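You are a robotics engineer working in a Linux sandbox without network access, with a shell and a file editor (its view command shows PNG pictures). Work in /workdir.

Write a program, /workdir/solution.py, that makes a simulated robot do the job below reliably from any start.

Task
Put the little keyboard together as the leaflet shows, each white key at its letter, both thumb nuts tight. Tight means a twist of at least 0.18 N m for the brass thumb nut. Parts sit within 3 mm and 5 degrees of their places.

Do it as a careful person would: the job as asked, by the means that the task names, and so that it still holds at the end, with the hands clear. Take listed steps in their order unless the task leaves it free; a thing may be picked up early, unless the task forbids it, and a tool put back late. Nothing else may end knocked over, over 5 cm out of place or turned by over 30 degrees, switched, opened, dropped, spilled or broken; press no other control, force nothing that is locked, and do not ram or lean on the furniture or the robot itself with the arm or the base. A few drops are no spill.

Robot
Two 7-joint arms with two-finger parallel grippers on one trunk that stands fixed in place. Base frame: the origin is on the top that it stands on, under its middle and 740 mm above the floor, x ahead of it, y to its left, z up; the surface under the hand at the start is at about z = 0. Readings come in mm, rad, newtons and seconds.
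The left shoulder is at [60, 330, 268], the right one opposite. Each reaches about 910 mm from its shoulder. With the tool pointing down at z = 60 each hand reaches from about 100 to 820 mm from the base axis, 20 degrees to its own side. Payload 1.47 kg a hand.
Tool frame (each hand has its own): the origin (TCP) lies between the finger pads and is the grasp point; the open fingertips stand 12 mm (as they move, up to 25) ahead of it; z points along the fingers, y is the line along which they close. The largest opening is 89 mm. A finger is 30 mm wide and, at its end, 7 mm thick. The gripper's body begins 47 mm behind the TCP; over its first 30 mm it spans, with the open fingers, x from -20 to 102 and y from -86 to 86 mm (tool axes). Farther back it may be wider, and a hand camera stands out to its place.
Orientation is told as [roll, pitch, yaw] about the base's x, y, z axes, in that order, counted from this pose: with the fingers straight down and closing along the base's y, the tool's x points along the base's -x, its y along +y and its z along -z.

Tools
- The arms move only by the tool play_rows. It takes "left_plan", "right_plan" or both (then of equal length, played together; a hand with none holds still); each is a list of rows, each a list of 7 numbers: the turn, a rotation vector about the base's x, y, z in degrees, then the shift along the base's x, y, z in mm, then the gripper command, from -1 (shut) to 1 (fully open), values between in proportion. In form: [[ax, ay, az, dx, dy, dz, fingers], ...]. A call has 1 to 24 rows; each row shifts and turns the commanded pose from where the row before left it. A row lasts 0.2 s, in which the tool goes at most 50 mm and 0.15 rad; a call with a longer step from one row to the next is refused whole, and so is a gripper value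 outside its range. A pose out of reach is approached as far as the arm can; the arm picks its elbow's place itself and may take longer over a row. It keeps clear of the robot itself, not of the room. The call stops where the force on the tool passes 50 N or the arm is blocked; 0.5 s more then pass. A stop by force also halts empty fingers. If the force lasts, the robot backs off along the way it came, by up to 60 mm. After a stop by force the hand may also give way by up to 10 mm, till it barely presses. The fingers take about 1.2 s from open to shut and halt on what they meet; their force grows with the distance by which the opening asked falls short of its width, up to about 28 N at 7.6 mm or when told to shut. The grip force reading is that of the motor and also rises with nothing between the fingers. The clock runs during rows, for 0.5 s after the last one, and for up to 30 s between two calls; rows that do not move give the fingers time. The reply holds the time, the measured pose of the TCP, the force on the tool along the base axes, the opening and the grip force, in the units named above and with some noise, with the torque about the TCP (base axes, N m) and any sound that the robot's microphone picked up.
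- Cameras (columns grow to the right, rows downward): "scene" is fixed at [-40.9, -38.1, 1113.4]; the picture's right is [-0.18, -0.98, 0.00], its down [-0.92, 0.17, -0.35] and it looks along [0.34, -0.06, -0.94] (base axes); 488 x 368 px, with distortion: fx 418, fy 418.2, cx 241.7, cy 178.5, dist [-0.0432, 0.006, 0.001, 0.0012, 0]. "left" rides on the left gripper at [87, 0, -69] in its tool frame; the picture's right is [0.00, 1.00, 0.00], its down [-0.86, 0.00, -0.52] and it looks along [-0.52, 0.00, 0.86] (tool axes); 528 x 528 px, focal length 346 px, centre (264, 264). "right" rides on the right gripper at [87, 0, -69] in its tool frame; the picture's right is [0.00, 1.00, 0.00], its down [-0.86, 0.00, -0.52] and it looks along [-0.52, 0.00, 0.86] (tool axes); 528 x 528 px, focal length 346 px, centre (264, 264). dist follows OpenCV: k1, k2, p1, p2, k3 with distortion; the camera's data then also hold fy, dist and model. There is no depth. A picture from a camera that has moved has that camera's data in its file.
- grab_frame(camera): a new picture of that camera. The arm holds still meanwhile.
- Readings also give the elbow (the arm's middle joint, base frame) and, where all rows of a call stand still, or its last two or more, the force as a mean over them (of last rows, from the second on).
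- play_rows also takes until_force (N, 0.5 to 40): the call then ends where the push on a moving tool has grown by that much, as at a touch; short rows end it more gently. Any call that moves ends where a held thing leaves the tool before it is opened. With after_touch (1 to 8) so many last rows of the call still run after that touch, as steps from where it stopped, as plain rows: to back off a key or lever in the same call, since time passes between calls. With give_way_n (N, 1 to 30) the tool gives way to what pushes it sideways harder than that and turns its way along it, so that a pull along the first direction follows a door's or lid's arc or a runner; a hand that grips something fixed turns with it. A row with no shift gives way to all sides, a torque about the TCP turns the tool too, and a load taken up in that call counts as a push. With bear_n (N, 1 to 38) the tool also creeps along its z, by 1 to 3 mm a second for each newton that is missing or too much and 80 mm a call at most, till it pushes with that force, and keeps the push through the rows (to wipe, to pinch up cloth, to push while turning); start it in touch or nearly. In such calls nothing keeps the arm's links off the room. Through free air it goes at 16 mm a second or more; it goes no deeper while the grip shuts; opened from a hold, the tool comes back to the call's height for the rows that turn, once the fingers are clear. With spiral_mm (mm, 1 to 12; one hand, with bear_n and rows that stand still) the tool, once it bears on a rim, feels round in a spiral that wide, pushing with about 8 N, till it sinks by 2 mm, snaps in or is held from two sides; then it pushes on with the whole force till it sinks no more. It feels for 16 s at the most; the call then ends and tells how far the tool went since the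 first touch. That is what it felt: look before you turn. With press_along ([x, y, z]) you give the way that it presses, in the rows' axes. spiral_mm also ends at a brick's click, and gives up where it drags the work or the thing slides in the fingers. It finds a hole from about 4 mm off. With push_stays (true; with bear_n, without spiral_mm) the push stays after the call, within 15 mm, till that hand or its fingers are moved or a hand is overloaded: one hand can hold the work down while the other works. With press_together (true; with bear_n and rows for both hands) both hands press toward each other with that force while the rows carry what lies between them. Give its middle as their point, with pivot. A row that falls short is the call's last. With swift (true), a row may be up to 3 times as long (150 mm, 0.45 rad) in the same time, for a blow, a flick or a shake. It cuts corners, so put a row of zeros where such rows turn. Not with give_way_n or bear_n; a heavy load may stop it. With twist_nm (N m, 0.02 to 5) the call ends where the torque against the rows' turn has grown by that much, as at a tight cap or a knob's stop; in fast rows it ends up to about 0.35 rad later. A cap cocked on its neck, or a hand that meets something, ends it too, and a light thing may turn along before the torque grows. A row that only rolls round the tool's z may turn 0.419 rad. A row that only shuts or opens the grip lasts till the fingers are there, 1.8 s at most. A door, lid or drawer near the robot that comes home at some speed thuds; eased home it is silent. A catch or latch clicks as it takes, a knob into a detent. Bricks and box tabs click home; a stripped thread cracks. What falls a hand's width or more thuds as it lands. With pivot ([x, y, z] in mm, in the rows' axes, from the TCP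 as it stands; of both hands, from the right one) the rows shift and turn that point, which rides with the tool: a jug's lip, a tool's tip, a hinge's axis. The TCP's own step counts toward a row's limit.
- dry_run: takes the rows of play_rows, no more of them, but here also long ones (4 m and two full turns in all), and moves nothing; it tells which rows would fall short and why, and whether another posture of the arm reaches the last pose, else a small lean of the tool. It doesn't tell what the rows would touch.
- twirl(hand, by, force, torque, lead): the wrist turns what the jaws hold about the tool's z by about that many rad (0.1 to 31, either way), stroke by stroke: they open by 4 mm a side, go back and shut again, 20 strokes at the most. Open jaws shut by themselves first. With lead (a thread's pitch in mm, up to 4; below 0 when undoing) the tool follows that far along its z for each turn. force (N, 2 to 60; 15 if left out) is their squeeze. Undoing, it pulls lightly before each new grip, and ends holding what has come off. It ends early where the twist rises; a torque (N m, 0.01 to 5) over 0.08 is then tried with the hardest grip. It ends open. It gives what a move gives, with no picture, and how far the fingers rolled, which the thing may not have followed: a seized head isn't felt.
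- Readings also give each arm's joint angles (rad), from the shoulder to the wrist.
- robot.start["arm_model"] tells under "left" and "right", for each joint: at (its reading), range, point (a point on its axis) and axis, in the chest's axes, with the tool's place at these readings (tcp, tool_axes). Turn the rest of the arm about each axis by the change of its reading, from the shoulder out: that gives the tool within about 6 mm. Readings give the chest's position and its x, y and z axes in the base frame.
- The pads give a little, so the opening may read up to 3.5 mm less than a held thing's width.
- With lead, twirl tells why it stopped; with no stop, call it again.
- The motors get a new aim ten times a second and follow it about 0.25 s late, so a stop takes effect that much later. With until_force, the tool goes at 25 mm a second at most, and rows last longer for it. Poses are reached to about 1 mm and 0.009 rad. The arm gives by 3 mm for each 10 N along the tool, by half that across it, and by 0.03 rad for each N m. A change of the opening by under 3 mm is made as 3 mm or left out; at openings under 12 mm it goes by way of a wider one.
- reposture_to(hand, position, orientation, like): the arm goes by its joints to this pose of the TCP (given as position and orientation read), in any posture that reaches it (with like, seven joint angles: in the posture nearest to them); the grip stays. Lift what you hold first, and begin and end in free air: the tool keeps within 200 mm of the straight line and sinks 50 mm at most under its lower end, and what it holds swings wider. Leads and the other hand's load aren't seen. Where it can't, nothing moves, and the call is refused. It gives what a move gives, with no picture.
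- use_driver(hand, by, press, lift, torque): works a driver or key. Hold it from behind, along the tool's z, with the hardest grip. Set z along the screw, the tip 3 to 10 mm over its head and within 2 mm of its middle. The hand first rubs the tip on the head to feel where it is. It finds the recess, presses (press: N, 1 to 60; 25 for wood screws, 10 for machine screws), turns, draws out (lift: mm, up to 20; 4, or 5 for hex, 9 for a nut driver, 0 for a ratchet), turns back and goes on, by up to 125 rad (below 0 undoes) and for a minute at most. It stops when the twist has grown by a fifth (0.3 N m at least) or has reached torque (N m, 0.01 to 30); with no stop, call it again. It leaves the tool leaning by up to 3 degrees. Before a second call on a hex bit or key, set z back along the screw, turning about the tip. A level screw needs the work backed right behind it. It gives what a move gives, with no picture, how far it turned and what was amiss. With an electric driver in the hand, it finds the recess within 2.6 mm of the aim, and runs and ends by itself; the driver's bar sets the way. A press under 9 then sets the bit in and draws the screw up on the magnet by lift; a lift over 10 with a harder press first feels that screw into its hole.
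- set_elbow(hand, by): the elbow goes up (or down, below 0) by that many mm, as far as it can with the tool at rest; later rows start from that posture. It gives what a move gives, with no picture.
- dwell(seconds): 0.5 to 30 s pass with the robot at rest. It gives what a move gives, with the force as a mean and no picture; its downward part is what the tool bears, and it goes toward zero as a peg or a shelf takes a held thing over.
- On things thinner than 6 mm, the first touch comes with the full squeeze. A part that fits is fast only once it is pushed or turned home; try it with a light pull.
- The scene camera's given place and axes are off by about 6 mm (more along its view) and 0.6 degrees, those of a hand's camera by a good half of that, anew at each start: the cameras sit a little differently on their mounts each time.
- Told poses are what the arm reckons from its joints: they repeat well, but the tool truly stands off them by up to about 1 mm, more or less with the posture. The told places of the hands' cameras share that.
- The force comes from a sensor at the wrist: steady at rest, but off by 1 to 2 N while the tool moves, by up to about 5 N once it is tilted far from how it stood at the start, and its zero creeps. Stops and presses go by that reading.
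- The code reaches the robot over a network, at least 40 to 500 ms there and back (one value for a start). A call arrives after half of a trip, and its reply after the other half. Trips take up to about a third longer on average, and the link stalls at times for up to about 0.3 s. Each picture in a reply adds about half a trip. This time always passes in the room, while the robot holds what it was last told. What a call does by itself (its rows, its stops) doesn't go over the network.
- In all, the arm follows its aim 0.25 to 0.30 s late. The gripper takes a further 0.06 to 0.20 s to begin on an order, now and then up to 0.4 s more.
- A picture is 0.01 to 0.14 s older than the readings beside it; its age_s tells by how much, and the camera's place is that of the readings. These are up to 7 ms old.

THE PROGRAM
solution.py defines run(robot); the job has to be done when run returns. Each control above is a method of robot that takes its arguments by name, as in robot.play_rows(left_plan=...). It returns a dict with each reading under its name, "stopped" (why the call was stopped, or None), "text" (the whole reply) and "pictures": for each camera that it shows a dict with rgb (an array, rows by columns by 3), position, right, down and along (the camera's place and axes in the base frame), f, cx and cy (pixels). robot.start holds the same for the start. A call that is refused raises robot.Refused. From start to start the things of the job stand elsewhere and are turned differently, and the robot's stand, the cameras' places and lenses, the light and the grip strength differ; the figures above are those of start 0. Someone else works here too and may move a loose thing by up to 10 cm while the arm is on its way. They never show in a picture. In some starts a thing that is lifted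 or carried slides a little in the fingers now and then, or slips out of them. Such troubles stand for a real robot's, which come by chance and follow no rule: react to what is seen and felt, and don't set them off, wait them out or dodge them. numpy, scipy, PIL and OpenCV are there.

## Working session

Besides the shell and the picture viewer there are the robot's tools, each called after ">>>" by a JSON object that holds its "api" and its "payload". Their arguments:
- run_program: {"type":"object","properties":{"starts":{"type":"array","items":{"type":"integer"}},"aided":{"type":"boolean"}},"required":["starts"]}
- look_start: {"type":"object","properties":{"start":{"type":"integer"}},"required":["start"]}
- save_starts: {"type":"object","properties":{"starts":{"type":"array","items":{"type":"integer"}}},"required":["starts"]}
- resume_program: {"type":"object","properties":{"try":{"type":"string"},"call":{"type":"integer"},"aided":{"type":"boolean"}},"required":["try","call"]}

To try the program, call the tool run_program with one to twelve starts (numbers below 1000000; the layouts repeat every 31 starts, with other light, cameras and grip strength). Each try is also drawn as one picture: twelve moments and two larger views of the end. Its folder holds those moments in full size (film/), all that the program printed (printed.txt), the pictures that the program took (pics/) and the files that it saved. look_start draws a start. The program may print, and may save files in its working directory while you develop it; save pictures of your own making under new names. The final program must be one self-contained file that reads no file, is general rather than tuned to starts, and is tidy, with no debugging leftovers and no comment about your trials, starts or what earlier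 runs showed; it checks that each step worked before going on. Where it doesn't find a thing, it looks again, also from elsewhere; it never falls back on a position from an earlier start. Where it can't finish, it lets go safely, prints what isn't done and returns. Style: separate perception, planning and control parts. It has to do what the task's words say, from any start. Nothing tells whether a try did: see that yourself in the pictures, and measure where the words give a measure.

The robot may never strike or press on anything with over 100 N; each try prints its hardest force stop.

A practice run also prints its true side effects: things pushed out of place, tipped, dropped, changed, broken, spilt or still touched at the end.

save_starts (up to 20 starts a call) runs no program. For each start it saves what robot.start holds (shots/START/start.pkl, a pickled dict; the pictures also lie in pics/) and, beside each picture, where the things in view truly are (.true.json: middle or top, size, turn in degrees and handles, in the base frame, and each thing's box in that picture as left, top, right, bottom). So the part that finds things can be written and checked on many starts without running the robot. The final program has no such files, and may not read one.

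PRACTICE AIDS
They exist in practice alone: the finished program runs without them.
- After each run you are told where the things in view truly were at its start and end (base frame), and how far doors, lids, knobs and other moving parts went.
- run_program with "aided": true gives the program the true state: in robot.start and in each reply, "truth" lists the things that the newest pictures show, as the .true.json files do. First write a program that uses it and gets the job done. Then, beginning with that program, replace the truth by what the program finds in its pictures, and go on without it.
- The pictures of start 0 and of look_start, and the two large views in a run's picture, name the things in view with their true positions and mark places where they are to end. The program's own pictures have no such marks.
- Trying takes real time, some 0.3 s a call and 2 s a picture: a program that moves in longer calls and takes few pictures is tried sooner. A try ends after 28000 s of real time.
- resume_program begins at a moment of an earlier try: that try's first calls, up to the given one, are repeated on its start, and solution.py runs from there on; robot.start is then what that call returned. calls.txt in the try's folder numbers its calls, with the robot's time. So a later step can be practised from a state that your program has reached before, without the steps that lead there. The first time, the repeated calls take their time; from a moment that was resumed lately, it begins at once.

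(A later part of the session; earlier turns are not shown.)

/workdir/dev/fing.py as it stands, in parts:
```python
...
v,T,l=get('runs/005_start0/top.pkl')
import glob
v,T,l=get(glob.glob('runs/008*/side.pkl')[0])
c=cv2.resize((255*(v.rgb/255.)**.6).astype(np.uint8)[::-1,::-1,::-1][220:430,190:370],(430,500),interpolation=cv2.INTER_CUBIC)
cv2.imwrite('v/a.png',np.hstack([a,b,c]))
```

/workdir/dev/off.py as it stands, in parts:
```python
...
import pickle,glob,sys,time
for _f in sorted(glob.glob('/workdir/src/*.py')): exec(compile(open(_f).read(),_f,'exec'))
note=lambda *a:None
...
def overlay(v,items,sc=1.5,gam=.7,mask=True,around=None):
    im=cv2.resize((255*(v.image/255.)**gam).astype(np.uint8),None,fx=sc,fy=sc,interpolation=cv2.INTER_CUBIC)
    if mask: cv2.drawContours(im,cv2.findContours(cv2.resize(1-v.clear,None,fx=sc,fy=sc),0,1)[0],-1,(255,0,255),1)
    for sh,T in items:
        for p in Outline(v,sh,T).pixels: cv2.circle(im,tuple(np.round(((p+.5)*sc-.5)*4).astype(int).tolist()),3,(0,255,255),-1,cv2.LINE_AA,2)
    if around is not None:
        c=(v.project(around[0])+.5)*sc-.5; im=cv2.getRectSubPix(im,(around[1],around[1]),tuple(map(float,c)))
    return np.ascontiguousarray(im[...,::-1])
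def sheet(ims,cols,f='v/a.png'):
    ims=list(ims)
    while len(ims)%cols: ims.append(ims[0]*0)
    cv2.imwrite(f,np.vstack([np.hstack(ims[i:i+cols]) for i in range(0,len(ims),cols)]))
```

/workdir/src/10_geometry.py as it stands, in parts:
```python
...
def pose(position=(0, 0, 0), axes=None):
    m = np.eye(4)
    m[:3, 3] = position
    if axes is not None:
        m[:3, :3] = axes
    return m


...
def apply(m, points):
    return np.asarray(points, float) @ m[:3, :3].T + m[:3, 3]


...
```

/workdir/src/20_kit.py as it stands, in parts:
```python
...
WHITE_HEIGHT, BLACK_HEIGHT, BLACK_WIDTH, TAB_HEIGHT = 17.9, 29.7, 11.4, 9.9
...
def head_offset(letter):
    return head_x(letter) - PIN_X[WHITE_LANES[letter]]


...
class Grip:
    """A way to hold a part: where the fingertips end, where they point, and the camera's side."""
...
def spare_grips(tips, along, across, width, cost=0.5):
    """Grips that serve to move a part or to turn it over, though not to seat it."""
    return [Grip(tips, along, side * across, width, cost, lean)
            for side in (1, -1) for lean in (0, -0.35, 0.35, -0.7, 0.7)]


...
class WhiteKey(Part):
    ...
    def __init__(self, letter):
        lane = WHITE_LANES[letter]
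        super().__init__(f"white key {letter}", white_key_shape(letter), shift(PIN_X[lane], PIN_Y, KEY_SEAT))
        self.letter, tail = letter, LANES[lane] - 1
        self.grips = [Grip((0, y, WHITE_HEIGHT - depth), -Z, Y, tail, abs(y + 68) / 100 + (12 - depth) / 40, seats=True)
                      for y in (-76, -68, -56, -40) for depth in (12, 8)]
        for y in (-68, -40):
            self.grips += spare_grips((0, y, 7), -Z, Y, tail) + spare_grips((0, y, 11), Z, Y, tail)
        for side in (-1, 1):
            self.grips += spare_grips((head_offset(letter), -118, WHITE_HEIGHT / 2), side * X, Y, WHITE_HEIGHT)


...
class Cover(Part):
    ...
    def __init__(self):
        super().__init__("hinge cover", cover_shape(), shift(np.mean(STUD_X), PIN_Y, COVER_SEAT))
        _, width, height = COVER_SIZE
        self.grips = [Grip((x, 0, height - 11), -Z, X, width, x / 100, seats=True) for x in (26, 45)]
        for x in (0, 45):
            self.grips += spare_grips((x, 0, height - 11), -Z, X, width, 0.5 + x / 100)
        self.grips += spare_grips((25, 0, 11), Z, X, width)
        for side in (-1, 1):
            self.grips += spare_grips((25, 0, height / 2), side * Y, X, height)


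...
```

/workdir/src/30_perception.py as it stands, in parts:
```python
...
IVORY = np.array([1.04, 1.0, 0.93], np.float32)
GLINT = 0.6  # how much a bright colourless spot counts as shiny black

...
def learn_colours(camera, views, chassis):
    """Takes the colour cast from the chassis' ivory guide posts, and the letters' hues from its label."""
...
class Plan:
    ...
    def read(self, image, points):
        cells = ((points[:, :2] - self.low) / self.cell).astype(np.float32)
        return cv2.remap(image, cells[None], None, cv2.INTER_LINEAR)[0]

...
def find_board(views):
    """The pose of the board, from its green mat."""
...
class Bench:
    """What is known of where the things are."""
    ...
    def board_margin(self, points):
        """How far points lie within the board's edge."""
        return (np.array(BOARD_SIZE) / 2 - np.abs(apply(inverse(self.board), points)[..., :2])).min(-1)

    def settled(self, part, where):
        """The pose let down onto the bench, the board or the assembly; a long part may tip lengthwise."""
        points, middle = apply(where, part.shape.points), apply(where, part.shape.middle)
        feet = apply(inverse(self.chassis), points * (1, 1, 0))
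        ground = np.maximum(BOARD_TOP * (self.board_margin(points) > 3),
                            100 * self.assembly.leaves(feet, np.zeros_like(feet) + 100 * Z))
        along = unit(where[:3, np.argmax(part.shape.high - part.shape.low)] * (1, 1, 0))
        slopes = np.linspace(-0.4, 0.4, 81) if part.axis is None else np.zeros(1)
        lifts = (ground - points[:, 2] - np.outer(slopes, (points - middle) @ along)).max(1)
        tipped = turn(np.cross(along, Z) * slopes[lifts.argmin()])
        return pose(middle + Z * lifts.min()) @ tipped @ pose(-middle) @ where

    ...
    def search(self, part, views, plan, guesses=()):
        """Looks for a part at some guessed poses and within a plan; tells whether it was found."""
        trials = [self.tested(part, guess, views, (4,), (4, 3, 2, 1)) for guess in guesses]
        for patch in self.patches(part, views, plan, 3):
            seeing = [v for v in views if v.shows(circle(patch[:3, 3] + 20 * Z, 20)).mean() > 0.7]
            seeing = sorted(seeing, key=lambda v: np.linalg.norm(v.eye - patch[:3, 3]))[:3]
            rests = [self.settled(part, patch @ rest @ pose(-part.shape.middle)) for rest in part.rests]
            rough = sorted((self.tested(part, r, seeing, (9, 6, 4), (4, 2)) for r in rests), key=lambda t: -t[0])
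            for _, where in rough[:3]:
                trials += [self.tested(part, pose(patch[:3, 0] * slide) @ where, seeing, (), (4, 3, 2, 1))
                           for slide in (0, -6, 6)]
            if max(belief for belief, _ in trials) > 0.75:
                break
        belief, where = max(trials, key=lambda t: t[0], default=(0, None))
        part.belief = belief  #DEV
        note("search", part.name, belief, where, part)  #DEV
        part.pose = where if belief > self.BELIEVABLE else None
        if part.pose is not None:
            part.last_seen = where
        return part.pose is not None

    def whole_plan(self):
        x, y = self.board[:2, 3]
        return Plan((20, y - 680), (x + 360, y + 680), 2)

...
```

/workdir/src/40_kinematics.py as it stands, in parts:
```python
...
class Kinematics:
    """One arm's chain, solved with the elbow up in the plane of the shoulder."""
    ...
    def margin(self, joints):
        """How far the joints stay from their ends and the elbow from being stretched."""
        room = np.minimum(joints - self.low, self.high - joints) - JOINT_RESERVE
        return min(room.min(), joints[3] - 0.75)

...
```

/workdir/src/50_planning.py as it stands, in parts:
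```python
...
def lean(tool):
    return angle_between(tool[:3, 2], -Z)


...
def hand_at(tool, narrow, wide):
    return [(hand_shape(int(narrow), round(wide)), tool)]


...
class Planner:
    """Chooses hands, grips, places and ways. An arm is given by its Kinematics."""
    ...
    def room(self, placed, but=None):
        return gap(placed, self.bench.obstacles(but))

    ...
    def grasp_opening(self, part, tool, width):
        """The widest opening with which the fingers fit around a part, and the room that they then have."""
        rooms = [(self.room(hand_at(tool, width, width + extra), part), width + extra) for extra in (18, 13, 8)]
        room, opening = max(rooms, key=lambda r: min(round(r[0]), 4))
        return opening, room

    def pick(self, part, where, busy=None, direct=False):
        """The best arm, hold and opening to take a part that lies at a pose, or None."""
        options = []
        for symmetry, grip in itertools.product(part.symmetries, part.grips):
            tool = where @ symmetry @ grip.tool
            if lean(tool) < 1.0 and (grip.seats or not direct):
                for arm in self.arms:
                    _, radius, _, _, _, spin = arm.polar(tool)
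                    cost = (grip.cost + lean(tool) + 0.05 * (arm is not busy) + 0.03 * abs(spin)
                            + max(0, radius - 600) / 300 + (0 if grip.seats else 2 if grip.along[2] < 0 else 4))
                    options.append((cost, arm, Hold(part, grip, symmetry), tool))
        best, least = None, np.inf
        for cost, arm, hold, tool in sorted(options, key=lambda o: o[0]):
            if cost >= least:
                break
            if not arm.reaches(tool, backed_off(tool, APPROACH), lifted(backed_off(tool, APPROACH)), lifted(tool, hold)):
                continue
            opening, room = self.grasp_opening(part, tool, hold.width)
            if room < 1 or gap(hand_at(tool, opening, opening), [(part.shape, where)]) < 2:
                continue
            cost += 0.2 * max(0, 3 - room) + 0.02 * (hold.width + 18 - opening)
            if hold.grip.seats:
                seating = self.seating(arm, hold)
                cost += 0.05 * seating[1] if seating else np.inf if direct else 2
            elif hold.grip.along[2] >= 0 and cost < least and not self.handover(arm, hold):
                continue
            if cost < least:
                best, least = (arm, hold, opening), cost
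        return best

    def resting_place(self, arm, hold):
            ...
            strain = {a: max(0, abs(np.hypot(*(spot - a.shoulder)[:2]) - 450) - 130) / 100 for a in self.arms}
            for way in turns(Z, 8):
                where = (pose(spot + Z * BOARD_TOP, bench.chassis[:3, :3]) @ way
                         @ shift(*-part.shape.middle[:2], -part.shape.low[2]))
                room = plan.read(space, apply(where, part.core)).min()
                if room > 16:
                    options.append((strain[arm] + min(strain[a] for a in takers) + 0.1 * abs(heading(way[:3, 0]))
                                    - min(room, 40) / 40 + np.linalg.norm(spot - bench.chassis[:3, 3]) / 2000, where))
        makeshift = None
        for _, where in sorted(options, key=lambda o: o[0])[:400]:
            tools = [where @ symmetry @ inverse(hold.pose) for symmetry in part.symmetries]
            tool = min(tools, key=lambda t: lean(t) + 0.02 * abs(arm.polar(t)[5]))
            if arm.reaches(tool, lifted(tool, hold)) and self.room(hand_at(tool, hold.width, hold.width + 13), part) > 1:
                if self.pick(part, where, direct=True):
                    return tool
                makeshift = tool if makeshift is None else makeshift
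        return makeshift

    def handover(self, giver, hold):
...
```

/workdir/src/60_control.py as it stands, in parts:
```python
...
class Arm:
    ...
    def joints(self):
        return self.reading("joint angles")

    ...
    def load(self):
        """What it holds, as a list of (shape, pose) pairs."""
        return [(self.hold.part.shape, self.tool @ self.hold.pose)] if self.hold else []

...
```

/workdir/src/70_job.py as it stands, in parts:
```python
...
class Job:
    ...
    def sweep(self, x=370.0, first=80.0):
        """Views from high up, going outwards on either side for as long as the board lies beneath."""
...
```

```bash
        for via in self.planner.way(arm.kinematics, arm.joints, target, arm.hold):
            arm.reposture(via)

    def park(self, arm):
        self.travel(arm, self.planner.parking(arm.kinematics))

    def use(self, kinematics):
        """The arm to work with; the other one gets out of its way."""
        if self.busy not in (None, kinematics):
            self.park(self.arms[self.busy])
        self.busy = kinematics
        return self.arms[kinematics]

    def nearest(self, point):
        return min(self.arms, key=lambda k: np.hypot(*(point - k.shoulder)[:2]))

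    def look_from(self, arm, tool):
        self.travel(arm, tool)
        if not arm.hold:
            arm.set_opening(FULL_OPENING)
        return arm.look()

    # ----- Finding things -----

    def overview(self, x, y):
        arm = self.use(self.nearest(np.array([x, y, 0])))
        return self.look_from(arm, overview_pose(x, y))

    def sweep(self, x=370.0, first=80.0):
        """Views from high up, going outwards on either side for as long as the board lies beneath."""
        views = []
        for side in (1, -1):
            for y in np.arange(first, 740, 160):
                views.append(self.overview(x, side * y))
                ahead = np.array([(along, side * (y + 40), BOARD_TOP) for along in range(200, 600, 5)])
                if views[-1].sample(views[-1].paint("mat"), ahead).mean() < 0.2:
                    break
        return views

    def survey(self):
        """Finds the board and the chassis, learns both cameras on the chassis, then finds the parts."""
        bench = self.bench
        for arm in sorted(self.arms.values(), key=lambda a: -a.tool[1, 3] * a.kinematics.side):
            arm.reposture(arm.kinematics.from_polar([0.3 * arm.kinematics.side, 280, 330, 0, 0, 0]))
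        views = self.sweep()
        if find_chassis(views) is None:
            views += self.sweep(450.0, 10.0)
        bench.chassis, bench.board = find_chassis(views), find_board(views)
        if bench.chassis is None:
            raise Setback("the chassis is nowhere to be seen")
        for kinematics in reversed(self.arms):
            arm = self.use(kinematics)
            bearing, radius = kinematics.polar(bench.chassis)[:2]
            own = [view for view in views if view.camera is arm.camera]
            for height, spin in ((200, 0), (135, -1.8), (135, 0), (135, 1.8)):
                own.append(self.look_from(arm, kinematics.from_polar([bearing, min(radius, 620), height, 0, 0, spin])))
            bench.chassis, error = calibrate(arm.camera, own, bench.chassis)
            note("calibrate", arm.name, error, bench.chassis, None, difference(arm.camera.mount, np.eye(4)))  #DEV
            learn_colours(arm.camera, own, bench.chassis)
        bench.board = find_board(views)
        for part in bench.parts:
            bench.search(part, views, bench.whole_plan())

    def find(self, part):
        """Finds a loose part from near by, looking ever more widely if need be; gives the views."""
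        for round_ in range(5):
            if part.last_seen is not None:
                point = apply(part.last_seen, part.shape.middle)
                plan = self.planner.pick(part, part.last_seen, self.busy)
                arm = self.use(plan[0] if plan else self.nearest(point))
                views = [self.look_from(arm, tool) for tool in self.planner.viewpoints(arm.kinematics, point)]
                if views and self.bench.locate(part, views):
                    if np.linalg.norm(apply(part.pose, part.shape.middle) - point) < 50:
                        return views
                    continue
                if round_ == 0 and self.bench.locate(part, [self.overview(370, point[1] + y) for y in (-70, 70)]):
                    continue
            self.bench.search(part, self.sweep(*((440, 10), (300, 80))[round_ % 2]), self.bench.whole_plan())
        raise Setback("it is nowhere to be seen")

    # ----- Handling parts -----

    def pick(self, part, views):
        plan = self.planner.pick(part, part.pose, self.busy)
        if plan is None:
            raise Setback("no hand can take it where it lies")
        kinematics, hold, opening = plan
        arm = self.use(kinematics)
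        before = backed_off(part.pose @ inverse(hold.pose), APPROACH)
        self.travel(arm, lifted(before))
        arm.set_opening(opening)
        arm.move(before)
        if not self.bench.still_there(part, views, arm.look()):
            raise Setback("it is no longer where it was")
        target = part.pose @ inverse(hold.pose)
        if arm.feel(target) > 3 or not arm.grasp(hold):
            arm.move(before)
            raise Setback("the fingers did not get it")
        part.pose = None
        arm.move(shift(z=20) @ arm.aim, stride=8)
        self.rise(arm)
        return arm

    def measure_hold(self, arm):
        """Looks how the part sits between the fingers; gives the view."""
        view = arm.look()
        found = find_in_hand(arm.hold.part, arm.hold.pose, view)
        if found is None:
            raise Setback("it does not sit in the fingers as it should")
        arm.hold.pose = found
        return view

    def deliver(self, arm):
        """Seats what the arm holds, or brings it a step nearer to that."""
        if self.planner.seating(arm.kinematics, arm.hold):
            self.seat(arm)
        elif arm.hold.grip.along[2] < 0:
            self.measure_hold(arm)
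            self.set_down(arm)
        else:
            self.deliver(self.hand_over(arm))

    def set_down(self, arm):
        hold = arm.hold
        target = self.planner.resting_place(arm.kinematics, hold)
        if target is None:
            raise Setback("there is no free spot for it")
        self.travel(arm, lifted(target, hold))
        arm.move(shift(z=25) @ target)
        arm.feel(shift(z=-2) @ target, stride=2.5)
        hold.part.last_seen = hold.part.pose = arm.tool @ hold.pose
        arm.release(hold.width + 13)
        arm.move(backed_off(arm.aim, APPROACH))

    def hand_over(self, giver):
        self.measure_hold(giver)
        plan = self.planner.handover(giver.kinematics, giver.hold)
        if plan is None:
            raise Setback("the other hand cannot take it")
        offering, taking, hold = plan
        taker = self.arms[self.planner.other(giver.kinematics)]
        self.travel(giver, offering)
        self.measure_hold(giver)
        taking = giver.tool @ giver.hold.pose @ inverse(hold.pose)
        taker.set_opening(hold.width + 18)
        try:
            self.travel(taker, backed_off(taking, 50))
            if taker.feel(taking) > 3 or not taker.grasp(hold):
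                raise Setback("the other hand did not get it")
            giver.release(giver.hold.width + 13)
        finally:
            empty, full = (giver, taker) if taker.hold else (taker, giver)
            self.busy = full.kinematics
            empty.move(backed_off(empty.aim, 50))
            self.park(empty)
        return taker

    def line_up(self, arm):
        """Brings the held part just over its seat; gives the tool's pose at the seat and the height to let go at."""
        hold = arm.hold
        for stage in range(3):
            if stage and not self.bench.track_chassis([self.measure_hold(arm)], arm.load):
                raise Setback("the chassis is no longer where it was")
            seating = self.planner.seating(arm.kinematics, hold)
            if seating is None:
                raise Setback("it has slid too far in the fingers")
            target = self.bench.chassis @ seating[0] @ inverse(hold.pose)
            if stage:
                arm.move(shift(z=hold.part.entry + (9, 3)[stage - 1]) @ target)
            else:
                self.travel(arm, lifted(target, hold))
        return target, seating[1]

    def seat(self, arm):
        hold, part = arm.hold, arm.hold.part
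        for _ in range(3):
            target, drop = self.line_up(arm)
            arm.feel(shift(z=drop if drop else -0.5) @ target, stride=2)
            note("down", part.name, drop, arm.tool, None, difference(arm.tool, target))  #DEV
            self.measure_hold(arm)
            distance, angle = part.misfit(inverse(self.bench.chassis) @ arm.tool @ hold.pose)
            if distance < (part.entry - 2.5 if isinstance(part, Nut) else drop + 3) and angle < 0.08:
                break
        else:
            raise Setback("it does not go into its seat")
        part.last_seen = self.bench.chassis @ part.seat
        if not isinstance(part, Nut):
            arm.release(hold.release)
        elif not arm.screw(NUT_TORQUE, NUT_LEAD):
            raise Setback("it did not get tight")
        arm.move(shift(z=15) @ arm.aim, stride=8)
        self.rise(arm)
        arm.set_opening(FULL_OPENING)
        view = arm.look()
        if self.bench.track_chassis([view], [(part.shape, part.last_seen)]):
            self.bench.set_seated(part, self.bench.sits(part, [view]))

    def recover(self):
        """Gets both hands empty and clear after a setback."""
        for arm in self.arms.values():
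            if arm.hold:
                arm.play([np.zeros(6)] * 3)
                hold = arm.hold
                if arm.opening < hold.width - 4.5:
                    hold.part.last_seen = self.bench.settled(hold.part, arm.tool @ hold.pose)
                    arm.hold = None
                else:
                    self.set_down(arm)
            self.rise(arm)

    def mount(self, part):
        """Puts one part in its place; tells whether that worked."""
        for _ in range(ATTEMPTS):
            try:
                self.recover()
                views = self.find(part)
                if part.misfit(inverse(self.bench.chassis) @ part.pose)[0] < 4:
                    self.bench.set_seated(part, self.bench.sits(part, views))
                else:
                    self.deliver(self.pick(part, views))
            except Setback as setback:
                print(f"{part.name}: {setback}")
            if part.seated is not None:
                return True
        return False

    def assemble(self):
        self.survey()
        for part in self.bench.parts:
            if skip(part): continue  #DEV
            if not self.mount(part):
                break

    def leave(self):
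        self.recover()
        for arm in self.arms.values():
            self.park(arm)


def run(robot):
    job = Job(robot)
    for step in (job.assemble, job.leave):
        try:
            step()
        except Setback as setback:
            print(f"Stopped: {setback}")
    missing = [part.name for part in job.bench.parts if part.seated is None]
    print("Not in place: " + ", ".join(missing) if missing else "The keyboard is put together.")
E
cat > dev/hook.py <<'E'


# ---- development only ----
import pickle as _pickle, time as _time, traceback as _tb
_LOG, _NOTES, _PIC = [], [], [0]
def note(kind, name, value, where=None, part=None, extra=None):
    _NOTES.append((kind, name, value, where, extra, _PIC[0], len(_LOG)))
    s = "" if where is None else "%s yaw %.1f tilt %.1f" % ((apply(where, part.shape.middle) if part else where[:3, 3]).round(1).tolist(), np.degrees(heading(where[:3, 0])), np.degrees(np.arccos(np.clip(where[2, 2], -1, 1))))
    if extra is not None: s += " d %s %s" % (extra[:3].round(1).tolist(), (extra[3:] * 1000).round().astype(int).tolist())
    print("  #%d p%d %s %s %.2f %s" % (len(_LOG), _PIC[0], kind, name, value, s))
def skip(part):
    return SKIP(part)
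class _Recorder:
    def __init__(self, robot):
        self._robot, self.start, self.Refused = robot, robot.start, robot.Refused
    def __getattr__(self, control):
        def call(**arguments):
            try:
                reply = getattr(self._robot, control)(**arguments)
            except self.Refused as e:
                _LOG.append((control, arguments, str(e))); raise
            kept = dict(reply)
            kept["pictures"] = {k: {**p, "rgb": cv2.imencode(".png", np.asarray(p["rgb"], np.uint8))[1]} for k, p in (reply.get("pictures") or {}).items()}
            _PIC[0] += len(kept["pictures"]); _LOG.append((control, arguments, kept))
            if reply["stopped"]: print("  #%d stopped: %s" % (len(_LOG), reply["stopped"][:150]))
            return reply
        return call
_run = run
def run(robot):
    t = _time.time(), _time.process_time()
    try:
        _run(_Recorder(robot))
    except Exception:
        print(_tb.format_exc()[-1500:])
    _pickle.dump(({k: v for k, v in robot.start.items() if k != "pictures"}, _LOG, _NOTES), open("log.pkl", "wb"))
    print("calls %d pics %d real %.0f cpu %.0f" % (len(_LOG), _PIC[0], _time.time() - t[0], _time.process_time() - t[1]))
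E
cat > dev/build.sh <<'E'
#!/bin/bash
# build.sh final | build.sh dev 'skip-expression'
cd /workdir
if [ "$1" = final ]; then cat src/*.py | grep -v '#DEV$' > solution.py
else (cat src/*.py dev/hook.py; echo "SKIP = lambda part: ${2:-False}") > solution.py; fi
python3 -c "import ast;ast.parse(open('solution.py').read())" && wc -l solution.py
E
chmod +x dev/build.sh
sed -i 's|^np.set_printoptions|note=lambda *a:None\nnp.set_printoptions|' dev/off.py
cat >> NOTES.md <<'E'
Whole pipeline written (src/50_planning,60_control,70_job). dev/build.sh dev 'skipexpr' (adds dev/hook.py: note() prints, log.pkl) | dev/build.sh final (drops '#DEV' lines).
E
cat > dev/t_plan.py <<'E'
__name__='x'; exec(open('dev/t_find.py').read())
for s in sys.argv[1:]:
    V,cams,ch,truth,start=load(f'runs/010_start{s}/data.pkl')
    for h in cams: learn_colours(cams[h],[v for v in V if v.hand==h],ch)
    S=[v for v in V if v.tag=='survey']; b=Bench(); b.chassis=ch; b.board=find_board(S)
    for p in b.parts: b.search(p,S,b.whole_plan())
    K=[Kinematics(start,n) for n in('left','right')]; P=Planner(b,K); print(s)
    for p in b.parts:
        if p.pose is None: print(p.name,'missing'); continue
        t=time.time(); r=P.pick(p,p.pose)
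        if r is None: print(p.name,'NO PLAN',time.time()-t); continue
        a,h,o=r; se=P.seating(a,h); T=p.pose@inverse(h.pose); x=''
        if not se:
            if h.grip.along[2]<0: x=P.resting_place(a,h); x='relay %s'%(None if x is None else x[:3,3].round())
            else: x=P.handover(a,h); x='handover %s %s seats %s'%(a.solve(x[0]).round(1),P.other(a).solve(x[1]).round(1),P.seating(P.other(a),x[2]) is not None)
        print('%s %.2f %s g%s lean %.1f o%.0f drop %s %s %.1fs'%(p.name.replace('key ',''),p.belief,'LR'[int(a.side<0)],h.grip.tool[:3,3].round().astype(int),lean(T),o,se and se[1],x,time.time()-t)); b.set_seated(p,p.seat)
E
(python3 dev/t_plan.py 4 >/tmp/a 2>&1 & python3 dev/t_plan.py 21 > /tmp/b 2>&1; wait; cat /tmp/a /tmp/b | tr -s ' '); df -h /workdir | tail -1
```

```text
4
white C 0.84 L g[ 0 -56 31] lean 0.0 o31 drop 0 0.3s
white D 0.88 L g[ 0 -68 31] lean 0.0 o31 drop 0 0.0s
white E 0.87 L g[ 0 -68 31] lean 0.0 o31 drop 0 0.0s
white F 0.90 L g[ 0 -68 35] lean 0.0 o30 drop 9 0.5s
white G 0.91 L g[ 0 -68 31] lean 0.0 o30 drop 0 0.0s
white A 0.89 L g[ 0 -68 31] lean 0.0 o30 drop 0 0.0s
white B 0.91 L g[ 0 -68 31] lean 0.0 o30 drop 0 0.0s
white C' 0.94 L g[ 0 -68 35] lean 0.1 o40 drop 9 0.4s
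black 1 0.76 R g[ 0 -56 40] lean 0.1 o29 drop None relay [289. 58. 51.] 0.4s
black 2 0.81 L g[ 0 -56 45] lean 0.1 o29 drop 0 0.0s
black 3 0.74 R g[ 0 -56 45] lean 0.1 o29 drop 0 0.0s
black 4 0.71 R g[ 0 -56 45] lean 0.0 o29 drop 0 0.0s
black 5 0.70 R g[ 22 -80 15] lean 0.2 o48 drop None handover [ 0.5 -0.2 0. 2.5 1.1 0.8 -0.3] [ 0.5 -0.1 0. 2.3 1.1 0.8 -0.3] seats True 0.1s
pitch wheel 0.84 L g[ 0 0 35] lean 0.0 o31 drop 0 0.1s
modulation wheel 0.83 R g[21 0 8] lean 0.0 o67 drop None handover [ 0.4 -0.1 0. 2.5 1.4 0.9 1. ] [ 0.4 -0.2 0. 2.5 1.3 0.9 2.6] seats True 0.3s
hinge cover 0.87 R g[26 0 31] lean 0.1 o50 drop None relay [289. 176. 42.] 76.0s
thumb nut 1 0.77 L g[ 0 0 31] lean 0.1 o44 drop 0 0.1s
thumb nut 2 0.77 R g[ 0 0 31] lean 0.0 o44 drop 0 0.0s
21
white C 0.95 L g[ 0 -56 31] lean 0.0 o31 drop 0 0.3s
white D 0.93 L g[ 0 -68 31] lean 0.0 o31 drop 0 0.0s
white E 0.96 L g[ 0 -68 31] lean 0.0 o31 drop 0 0.0s
white F 0.96 L g[ 0 -68 35] lean 0.0 o30 drop 9 0.5s
white G 0.96 L g[ 0 -68 31] lean 0.0 o30 drop 0 0.0s
white A 0.93 L g[ 0 -68 31] lean 0.0 o30 drop 0 0.0s
white B 0.95 L g[ 0 -68 31] lean 0.0 o30 drop 0 0.0s
white key C' NO PLAN 0.15669870376586914
black 1 0.82 R g[ 0 -56 45] lean 0.0 o29 drop 0 0.1s
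black 2 0.89 R g[ 0 -56 45] lean 0.0 o29 drop 0 0.0s
black 3 0.73 R g[ 0 -56 45] lean 0.0 o29 drop 0 0.0s
black 4 0.68 R g[ 0 -56 45] lean 0.2 o29 drop 0 0.0s
black key 5 missing
pitch wheel 0.85 L g[ 0 0 35] lean 0.0 o31 drop 0 0.1s
modulation wheel 0.86 R g[ 0 0 35] lean 0.0 o31 drop 0 0.0s
hinge cover 0.94 R g[45 0 31] lean 0.1 o50 drop 3 0.3s
thumb nut 1 0.87 L g[ 0 0 31] lean 0.1 o44 drop 0 0.2s
thumb nut 2 0.78 R g[ 0 0 31] lean 0.2 o44 drop 0 0.1s
/dev/vda        252G  1.8G   80G   3% /
```

```bash
cd /workdir
cat > dev/t7.py <<'E'
__name__='x'; exec(open('dev/t_find.py').read())
V,cams,ch,truth,start=load(f'runs/010_start21/data.pkl')
for h in cams: learn_colours(cams[h],[v for v in V if v.hand==h],ch)
S=[v for v in V if v.tag=='survey']; b=Bench(); b.chassis=ch; b.board=find_board(S)
def note(k,n,bel,w,p): p.best=w; print(n,round(bel,2),apply(w,p.shape.middle).round(),round(np.degrees(np.arccos(w[2,2]))))
for p in b.parts[7:13]: b.search(p,S,b.whole_plan())
print([(t['centre'],t['tilt'],t['yaw']) for t in truth if 'black' in t['name']])
R=[v for v in S if v.hand=='right'][:2]
sheet([overlay(v,[(p.shape,p.best) for p in b.parts[8:13]],3,around=(np.array([520,-190,20.]),700)) for v in R],2)
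K=[Kinematics(start,n) for n in('left','right')]; P=Planner(b,K); p=b.parts[7]
for side in(-1,1):
  for y in(-118,-70,-35):
    print(side,y,[(round(lean(T:=p.pose@Grip((-side*(11.25-d),y,9),side*X,Y,17.9).tool),2),np.round(P.grasp_opening(p,T,17.9),1).tolist()) for d in(11,7,5)])
E
python3 dev/t7.py
```

```text
white key C' 0.95 [433. 617.  15.] 59
black key 1 0.82 [ 482. -182.   26.] 1
black key 2 0.89 [494. -64.  25.] 1
black key 3 0.73 [ 495. -144.   24.] 2
black key 4 0.68 [ 473. -312.   22.] 12
black key 5 0.67 [344. 433.  24.] 3
[([493.0, -65.0, 26.0], 0, -88.0), ([494.0, -144.0, 26.0], 0, 79.0), ([586.0, -153.0, 26.0], 0, -21.0), ([482.0, -183.0, 26.0], 0, 89.0), ([472.0, -312.0, 24.0], 11, -168.0)]
-1 -118 [(0.54, [25.9, -3.3]), (0.54, [25.9, -2.3]), (0.54, [25.9, -0.6])]
-1 -70 [(0.54, [25.9, -3.0]), (0.54, [25.9, -2.2]), (0.54, [25.9, -0.8])]
-1 -35 [(0.54, [25.9, -2.9]), (0.54, [25.9, -1.9]), (0.54, [25.9, -0.9])]
1 -118 [(2.6, [35.9, -149.9]), (2.6, [35.9, -149.4]), (2.6, [35.9, -149.9])]
1 -70 [(2.6, [35.9, -149.9]), (2.6, [35.9, -149.2]), (2.6, [35.9, -149.9])]
1 -35 [(2.6, [35.9, -150.0]), (2.6, [35.9, -149.2]), (2.6, [35.9, -150.0])]
```

View /workdir/v/a.png

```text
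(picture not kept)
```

```bash
cd /workdir; python3 - <<'E'
def edit(p,*pairs):
    s=open('/workdir/src/'+p).read()
    for a,b in pairs:
        assert s.count(a)==1,(p,a,s.count(a)); s=s.replace(a,b)
    open('/workdir/src/'+p,'w').write(s)
import inspect
open('/workdir/dev/ed.py','w').write('''import glob
def edit(n,*pairs):
    p=glob.glob('/workdir/src/%d_*'%n)[0]; s=open(p).read()
    for a,b in pairs:
        assert s.count(a)==1,(p,a,s.count(a)); s=s.replace(a,b)
    open(p,'w').write(s)
def between(n,a,b,new):
    p=glob.glob('/workdir/src/%d_*'%n)[0]; s=open(p).read(); i=s.index(a); j=s.index(b,i) if b else len(s)
    open(p,'w').write(s[:i]+new+s[j:])
''')
edit('30_perception.py',("GLINT = 0.6","GLINT = 0.4"),
("def settled(self, part, where):","def settled(self, part, where, tipping=0.4):"),
("np.linspace(-0.4, 0.4, 81)","np.linspace(-tipping, tipping, 81)"),
('''            rests = [self.settled(part, patch @ rest @ pose(-part.shape.middle)) for rest in part.rests]
''','''            rests = [self.settled(part, patch @ rest @ pose(-part.shape.middle), tipping) for rest in part.rests
                     for tipping in ((0.4, 0) if abs(self.board_margin(patch[:3, 3])) < 20 else (0.4,))]
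'''),
('''        if part.pose is not None:
            part.last_seen = where
        return''','''        if belief > (0.3 if part.last_seen is None else self.BELIEVABLE):
            part.last_seen = where
        return'''))
edit('20_kit.py',('''        for side in (-1, 1):
            self.grips += spare_grips((head_offset(letter), -118, WHITE_HEIGHT / 2), side * X, Y, WHITE_HEIGHT)
''','''        for side, shallow in itertools.product((-1, 1), (0, 4, 6.5)):
            tips = (head_offset(letter) - side * shallow, -118, WHITE_HEIGHT / 2)
            self.grips += spare_grips(tips, side * X, Y, WHITE_HEIGHT, 0.5 + shallow / 20)
'''),
('''        self.grips = [Grip((x, 0, height - 11), -Z, X, width, x / 100, seats=True) for x in (26, 45)]
''','''        self.grips = [Grip((76, 0, height - 8), -Z, side * X, width, seats=True) for side in (-1, 1)]
'''))
edit('50_planning.py',("for extra in (18, 13, 8)]","for extra in (18, 13, 8, 5)]"),
("key=lambda r: min(round(r[0]), 4))","key=lambda r: min(r[0], (r[1] - width) / 2, 4))"),
("if room < 1 or gap(hand_at(tool, opening, opening), [(part.shape, where)]) < 2:","if room < -1 or gap(hand_at(tool, opening, opening), [(part.shape, where)]) < 1:"),
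("cost += 0.2 * max(0, 3 - room) +","cost += 0.1 * max(0, 3 - room) ** 2.5 +"),
('''        makeshift = None
        for _, where in sorted(options, key=lambda o: o[0])[:400]:''','''        makeshifts = []
        for _, where in sorted(options, key=lambda o: o[0])[:400]:'''),
('''                makeshift = tool if makeshift is None else makeshift
        return makeshift
''','''                makeshifts.append(tool)
                if len(makeshifts) > 40:
                    break
        return makeshifts[0] if makeshifts else None
'''))
edit('70_job.py',("            self.bench.search(part, self.sweep(","            part.last_seen = None\n            self.bench.search(part, self.sweep("))
E
(python3 dev/t_plan.py 12 9 >/tmp/a 2>&1 & python3 dev/t_plan.py 21 4 > /tmp/b 2>&1; wait; cat /tmp/a /tmp/b | tr -s ' ' | grep -v "^white [A-G] .*drop [09]"); dev/build.sh dev
```

```text
12
white C' 0.93 L g[ 0 -68 35] lean 0.0 o40 drop 9 0.5s
black 1 0.92 R g[ 0 -56 45] lean 0.0 o29 drop 0 0.1s
black 2 0.87 R g[ 0 -56 45] lean 0.0 o29 drop 0 0.0s
black 3 0.85 R g[ 0 -56 45] lean 0.0 o29 drop 0 0.0s
black 4 0.88 R g[ 0 -56 45] lean 0.0 o29 drop 0 0.0s
black 5 0.89 R g[ 0 -56 45] lean 0.0 o29 drop 0 0.0s
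pitch wheel 0.82 R g[ 0 0 35] lean 0.0 o31 drop 0 0.0s
modulation wheel 0.67 R g[21 0 8] lean 0.4 o67 drop None handover [ 0.4 -0.1 0. 2.5 1.4 0.9 1. ] [ 0.4 -0.2 0. 2.5 1.3 0.9 -0.5] seats True 0.5s
hinge cover 0.71 R g[76 0 34] lean 0.0 o50 drop 0 0.2s
thumb nut 1 0.90 R g[ 0 0 31] lean 0.1 o44 drop 0 0.2s
thumb nut 2 0.83 L g[ 0 0 31] lean 0.1 o44 drop 0 0.1s
9
white C' 0.96 L g[ 0 -68 35] lean 0.0 o40 drop 9 0.3s
black 1 0.88 R g[ 0 -56 45] lean 0.0 o29 drop 0 0.0s
black 2 0.88 R g[ 0 -56 40] lean 0.0 o29 drop None relay [321. 87. 51.] 0.4s
black 3 0.85 R g[ 0 -56 45] lean 0.0 o29 drop 0 0.0s
black 4 0.84 R g[ 0 -56 40] lean 0.0 o29 drop None relay [321. 87. 51.] 0.2s
black 5 0.85 R g[ 0 -56 45] lean 0.0 o29 drop 0 0.0s
pitch wheel 0.88 R g[ 0 0 35] lean 0.3 o31 drop 0 0.0s
modulation wheel 0.84 R g[ 0 0 35] lean 0.0 o31 drop 0 0.0s
hinge cover 0.93 L g[76 0 34] lean 0.1 o50 drop 0 0.1s
thumb nut 1 0.88 R g[ 0 0 31] lean 0.0 o44 drop 0 0.2s
thumb nut 2 0.89 R g[ 0 0 31] lean 0.1 o44 drop 0 0.0s
21
white C' 0.95 L g[ 31 -118 9] lean 0.5 o23 drop None handover [ 0.8 -0.3 0. 2.8 0. -0.2 -1.6] [0.4 0.1 0. 2.1 0.7 1.4 2.4] seats False 0.6s
black 1 0.86 R g[ 0 -56 45] lean 0.0 o29 drop 0 0.2s
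black 2 0.82 R g[ 0 -56 45] lean 0.0 o29 drop 0 0.0s
black 3 0.89 R g[ 0 -56 45] lean 0.0 o29 drop 0 0.0s
black 4 0.73 R g[ 0 -56 45] lean 0.0 o29 drop 0 0.0s
black 5 0.71 R g[ 0 -56 45] lean 0.2 o29 drop 0 0.0s
pitch wheel 0.85 L g[ 0 0 35] lean 0.0 o31 drop 0 0.1s
modulation wheel 0.86 R g[ 0 0 35] lean 0.0 o31 drop 0 0.0s
hinge cover 0.94 R g[76 0 34] lean 0.1 o50 drop 0 0.2s
thumb nut 1 0.87 L g[ 0 0 31] lean 0.1 o44 drop 0 0.2s
thumb nut 2 0.78 R g[ 0 0 31] lean 0.2 o44 drop 0 0.1s
4
white C' 0.94 L g[ 0 -68 35] lean 0.1 o40 drop 9 0.4s
black 1 0.76 R g[ 0 -56 40] lean 0.1 o29 drop None relay [289. 58. 51.] 0.3s
black 2 0.81 L g[ 0 -56 45] lean 0.1 o29 drop 0 0.0s
black 3 0.74 R g[ 0 -56 45] lean 0.1 o29 drop 0 0.0s
black 4 0.71 R g[ 0 -56 45] lean 0.0 o29 drop 0 0.0s
black 5 0.70 R g[ 22 -80 15] lean 0.2 o48 drop None handover [ 0.5 -0.2 0. 2.5 1.1 0.8 -0.3] [ 0.5 -0.1 0. 2.3 1.1 0.8 -0.3] seats True 0.1s
pitch wheel 0.84 L g[ 0 0 35] lean 0.0 o31 drop 0 0.1s
modulation wheel 0.83 R g[21 0 8] lean 0.0 o67 drop None handover [ 0.4 -0.1 0. 2.5 1.4 0.9 1. ] [ 0.4 -0.2 0. 2.5 1.3 0.9 2.6] seats True 0.3s
hinge cover 0.87 R g[76 0 34] lean 0.1 o50 drop 0 0.1s
thumb nut 1 0.77 L g[ 0 0 31] lean 0.1 o44 drop 0 0.0s
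thumb nut 2 0.77 R g[ 0 0 31] lean 0.0 o44 drop 0 0.0s
1769 solution.py
```

```bash
cd /workdir; python3 - <<'E'
exec(open('dev/ed.py').read())
edit(40,("return min(room.min(), joints[3] - 0.75)","return min(room.min(), joints[3] - 0.75, joints[5] - 0.3)"),
('"""How far the joints stay from their ends and the elbow from being stretched."""','"""How far the joints stay from their ends, and elbow and wrist from being straight."""'))
E
dev/build.sh dev
```

```text
1769 solution.py
```

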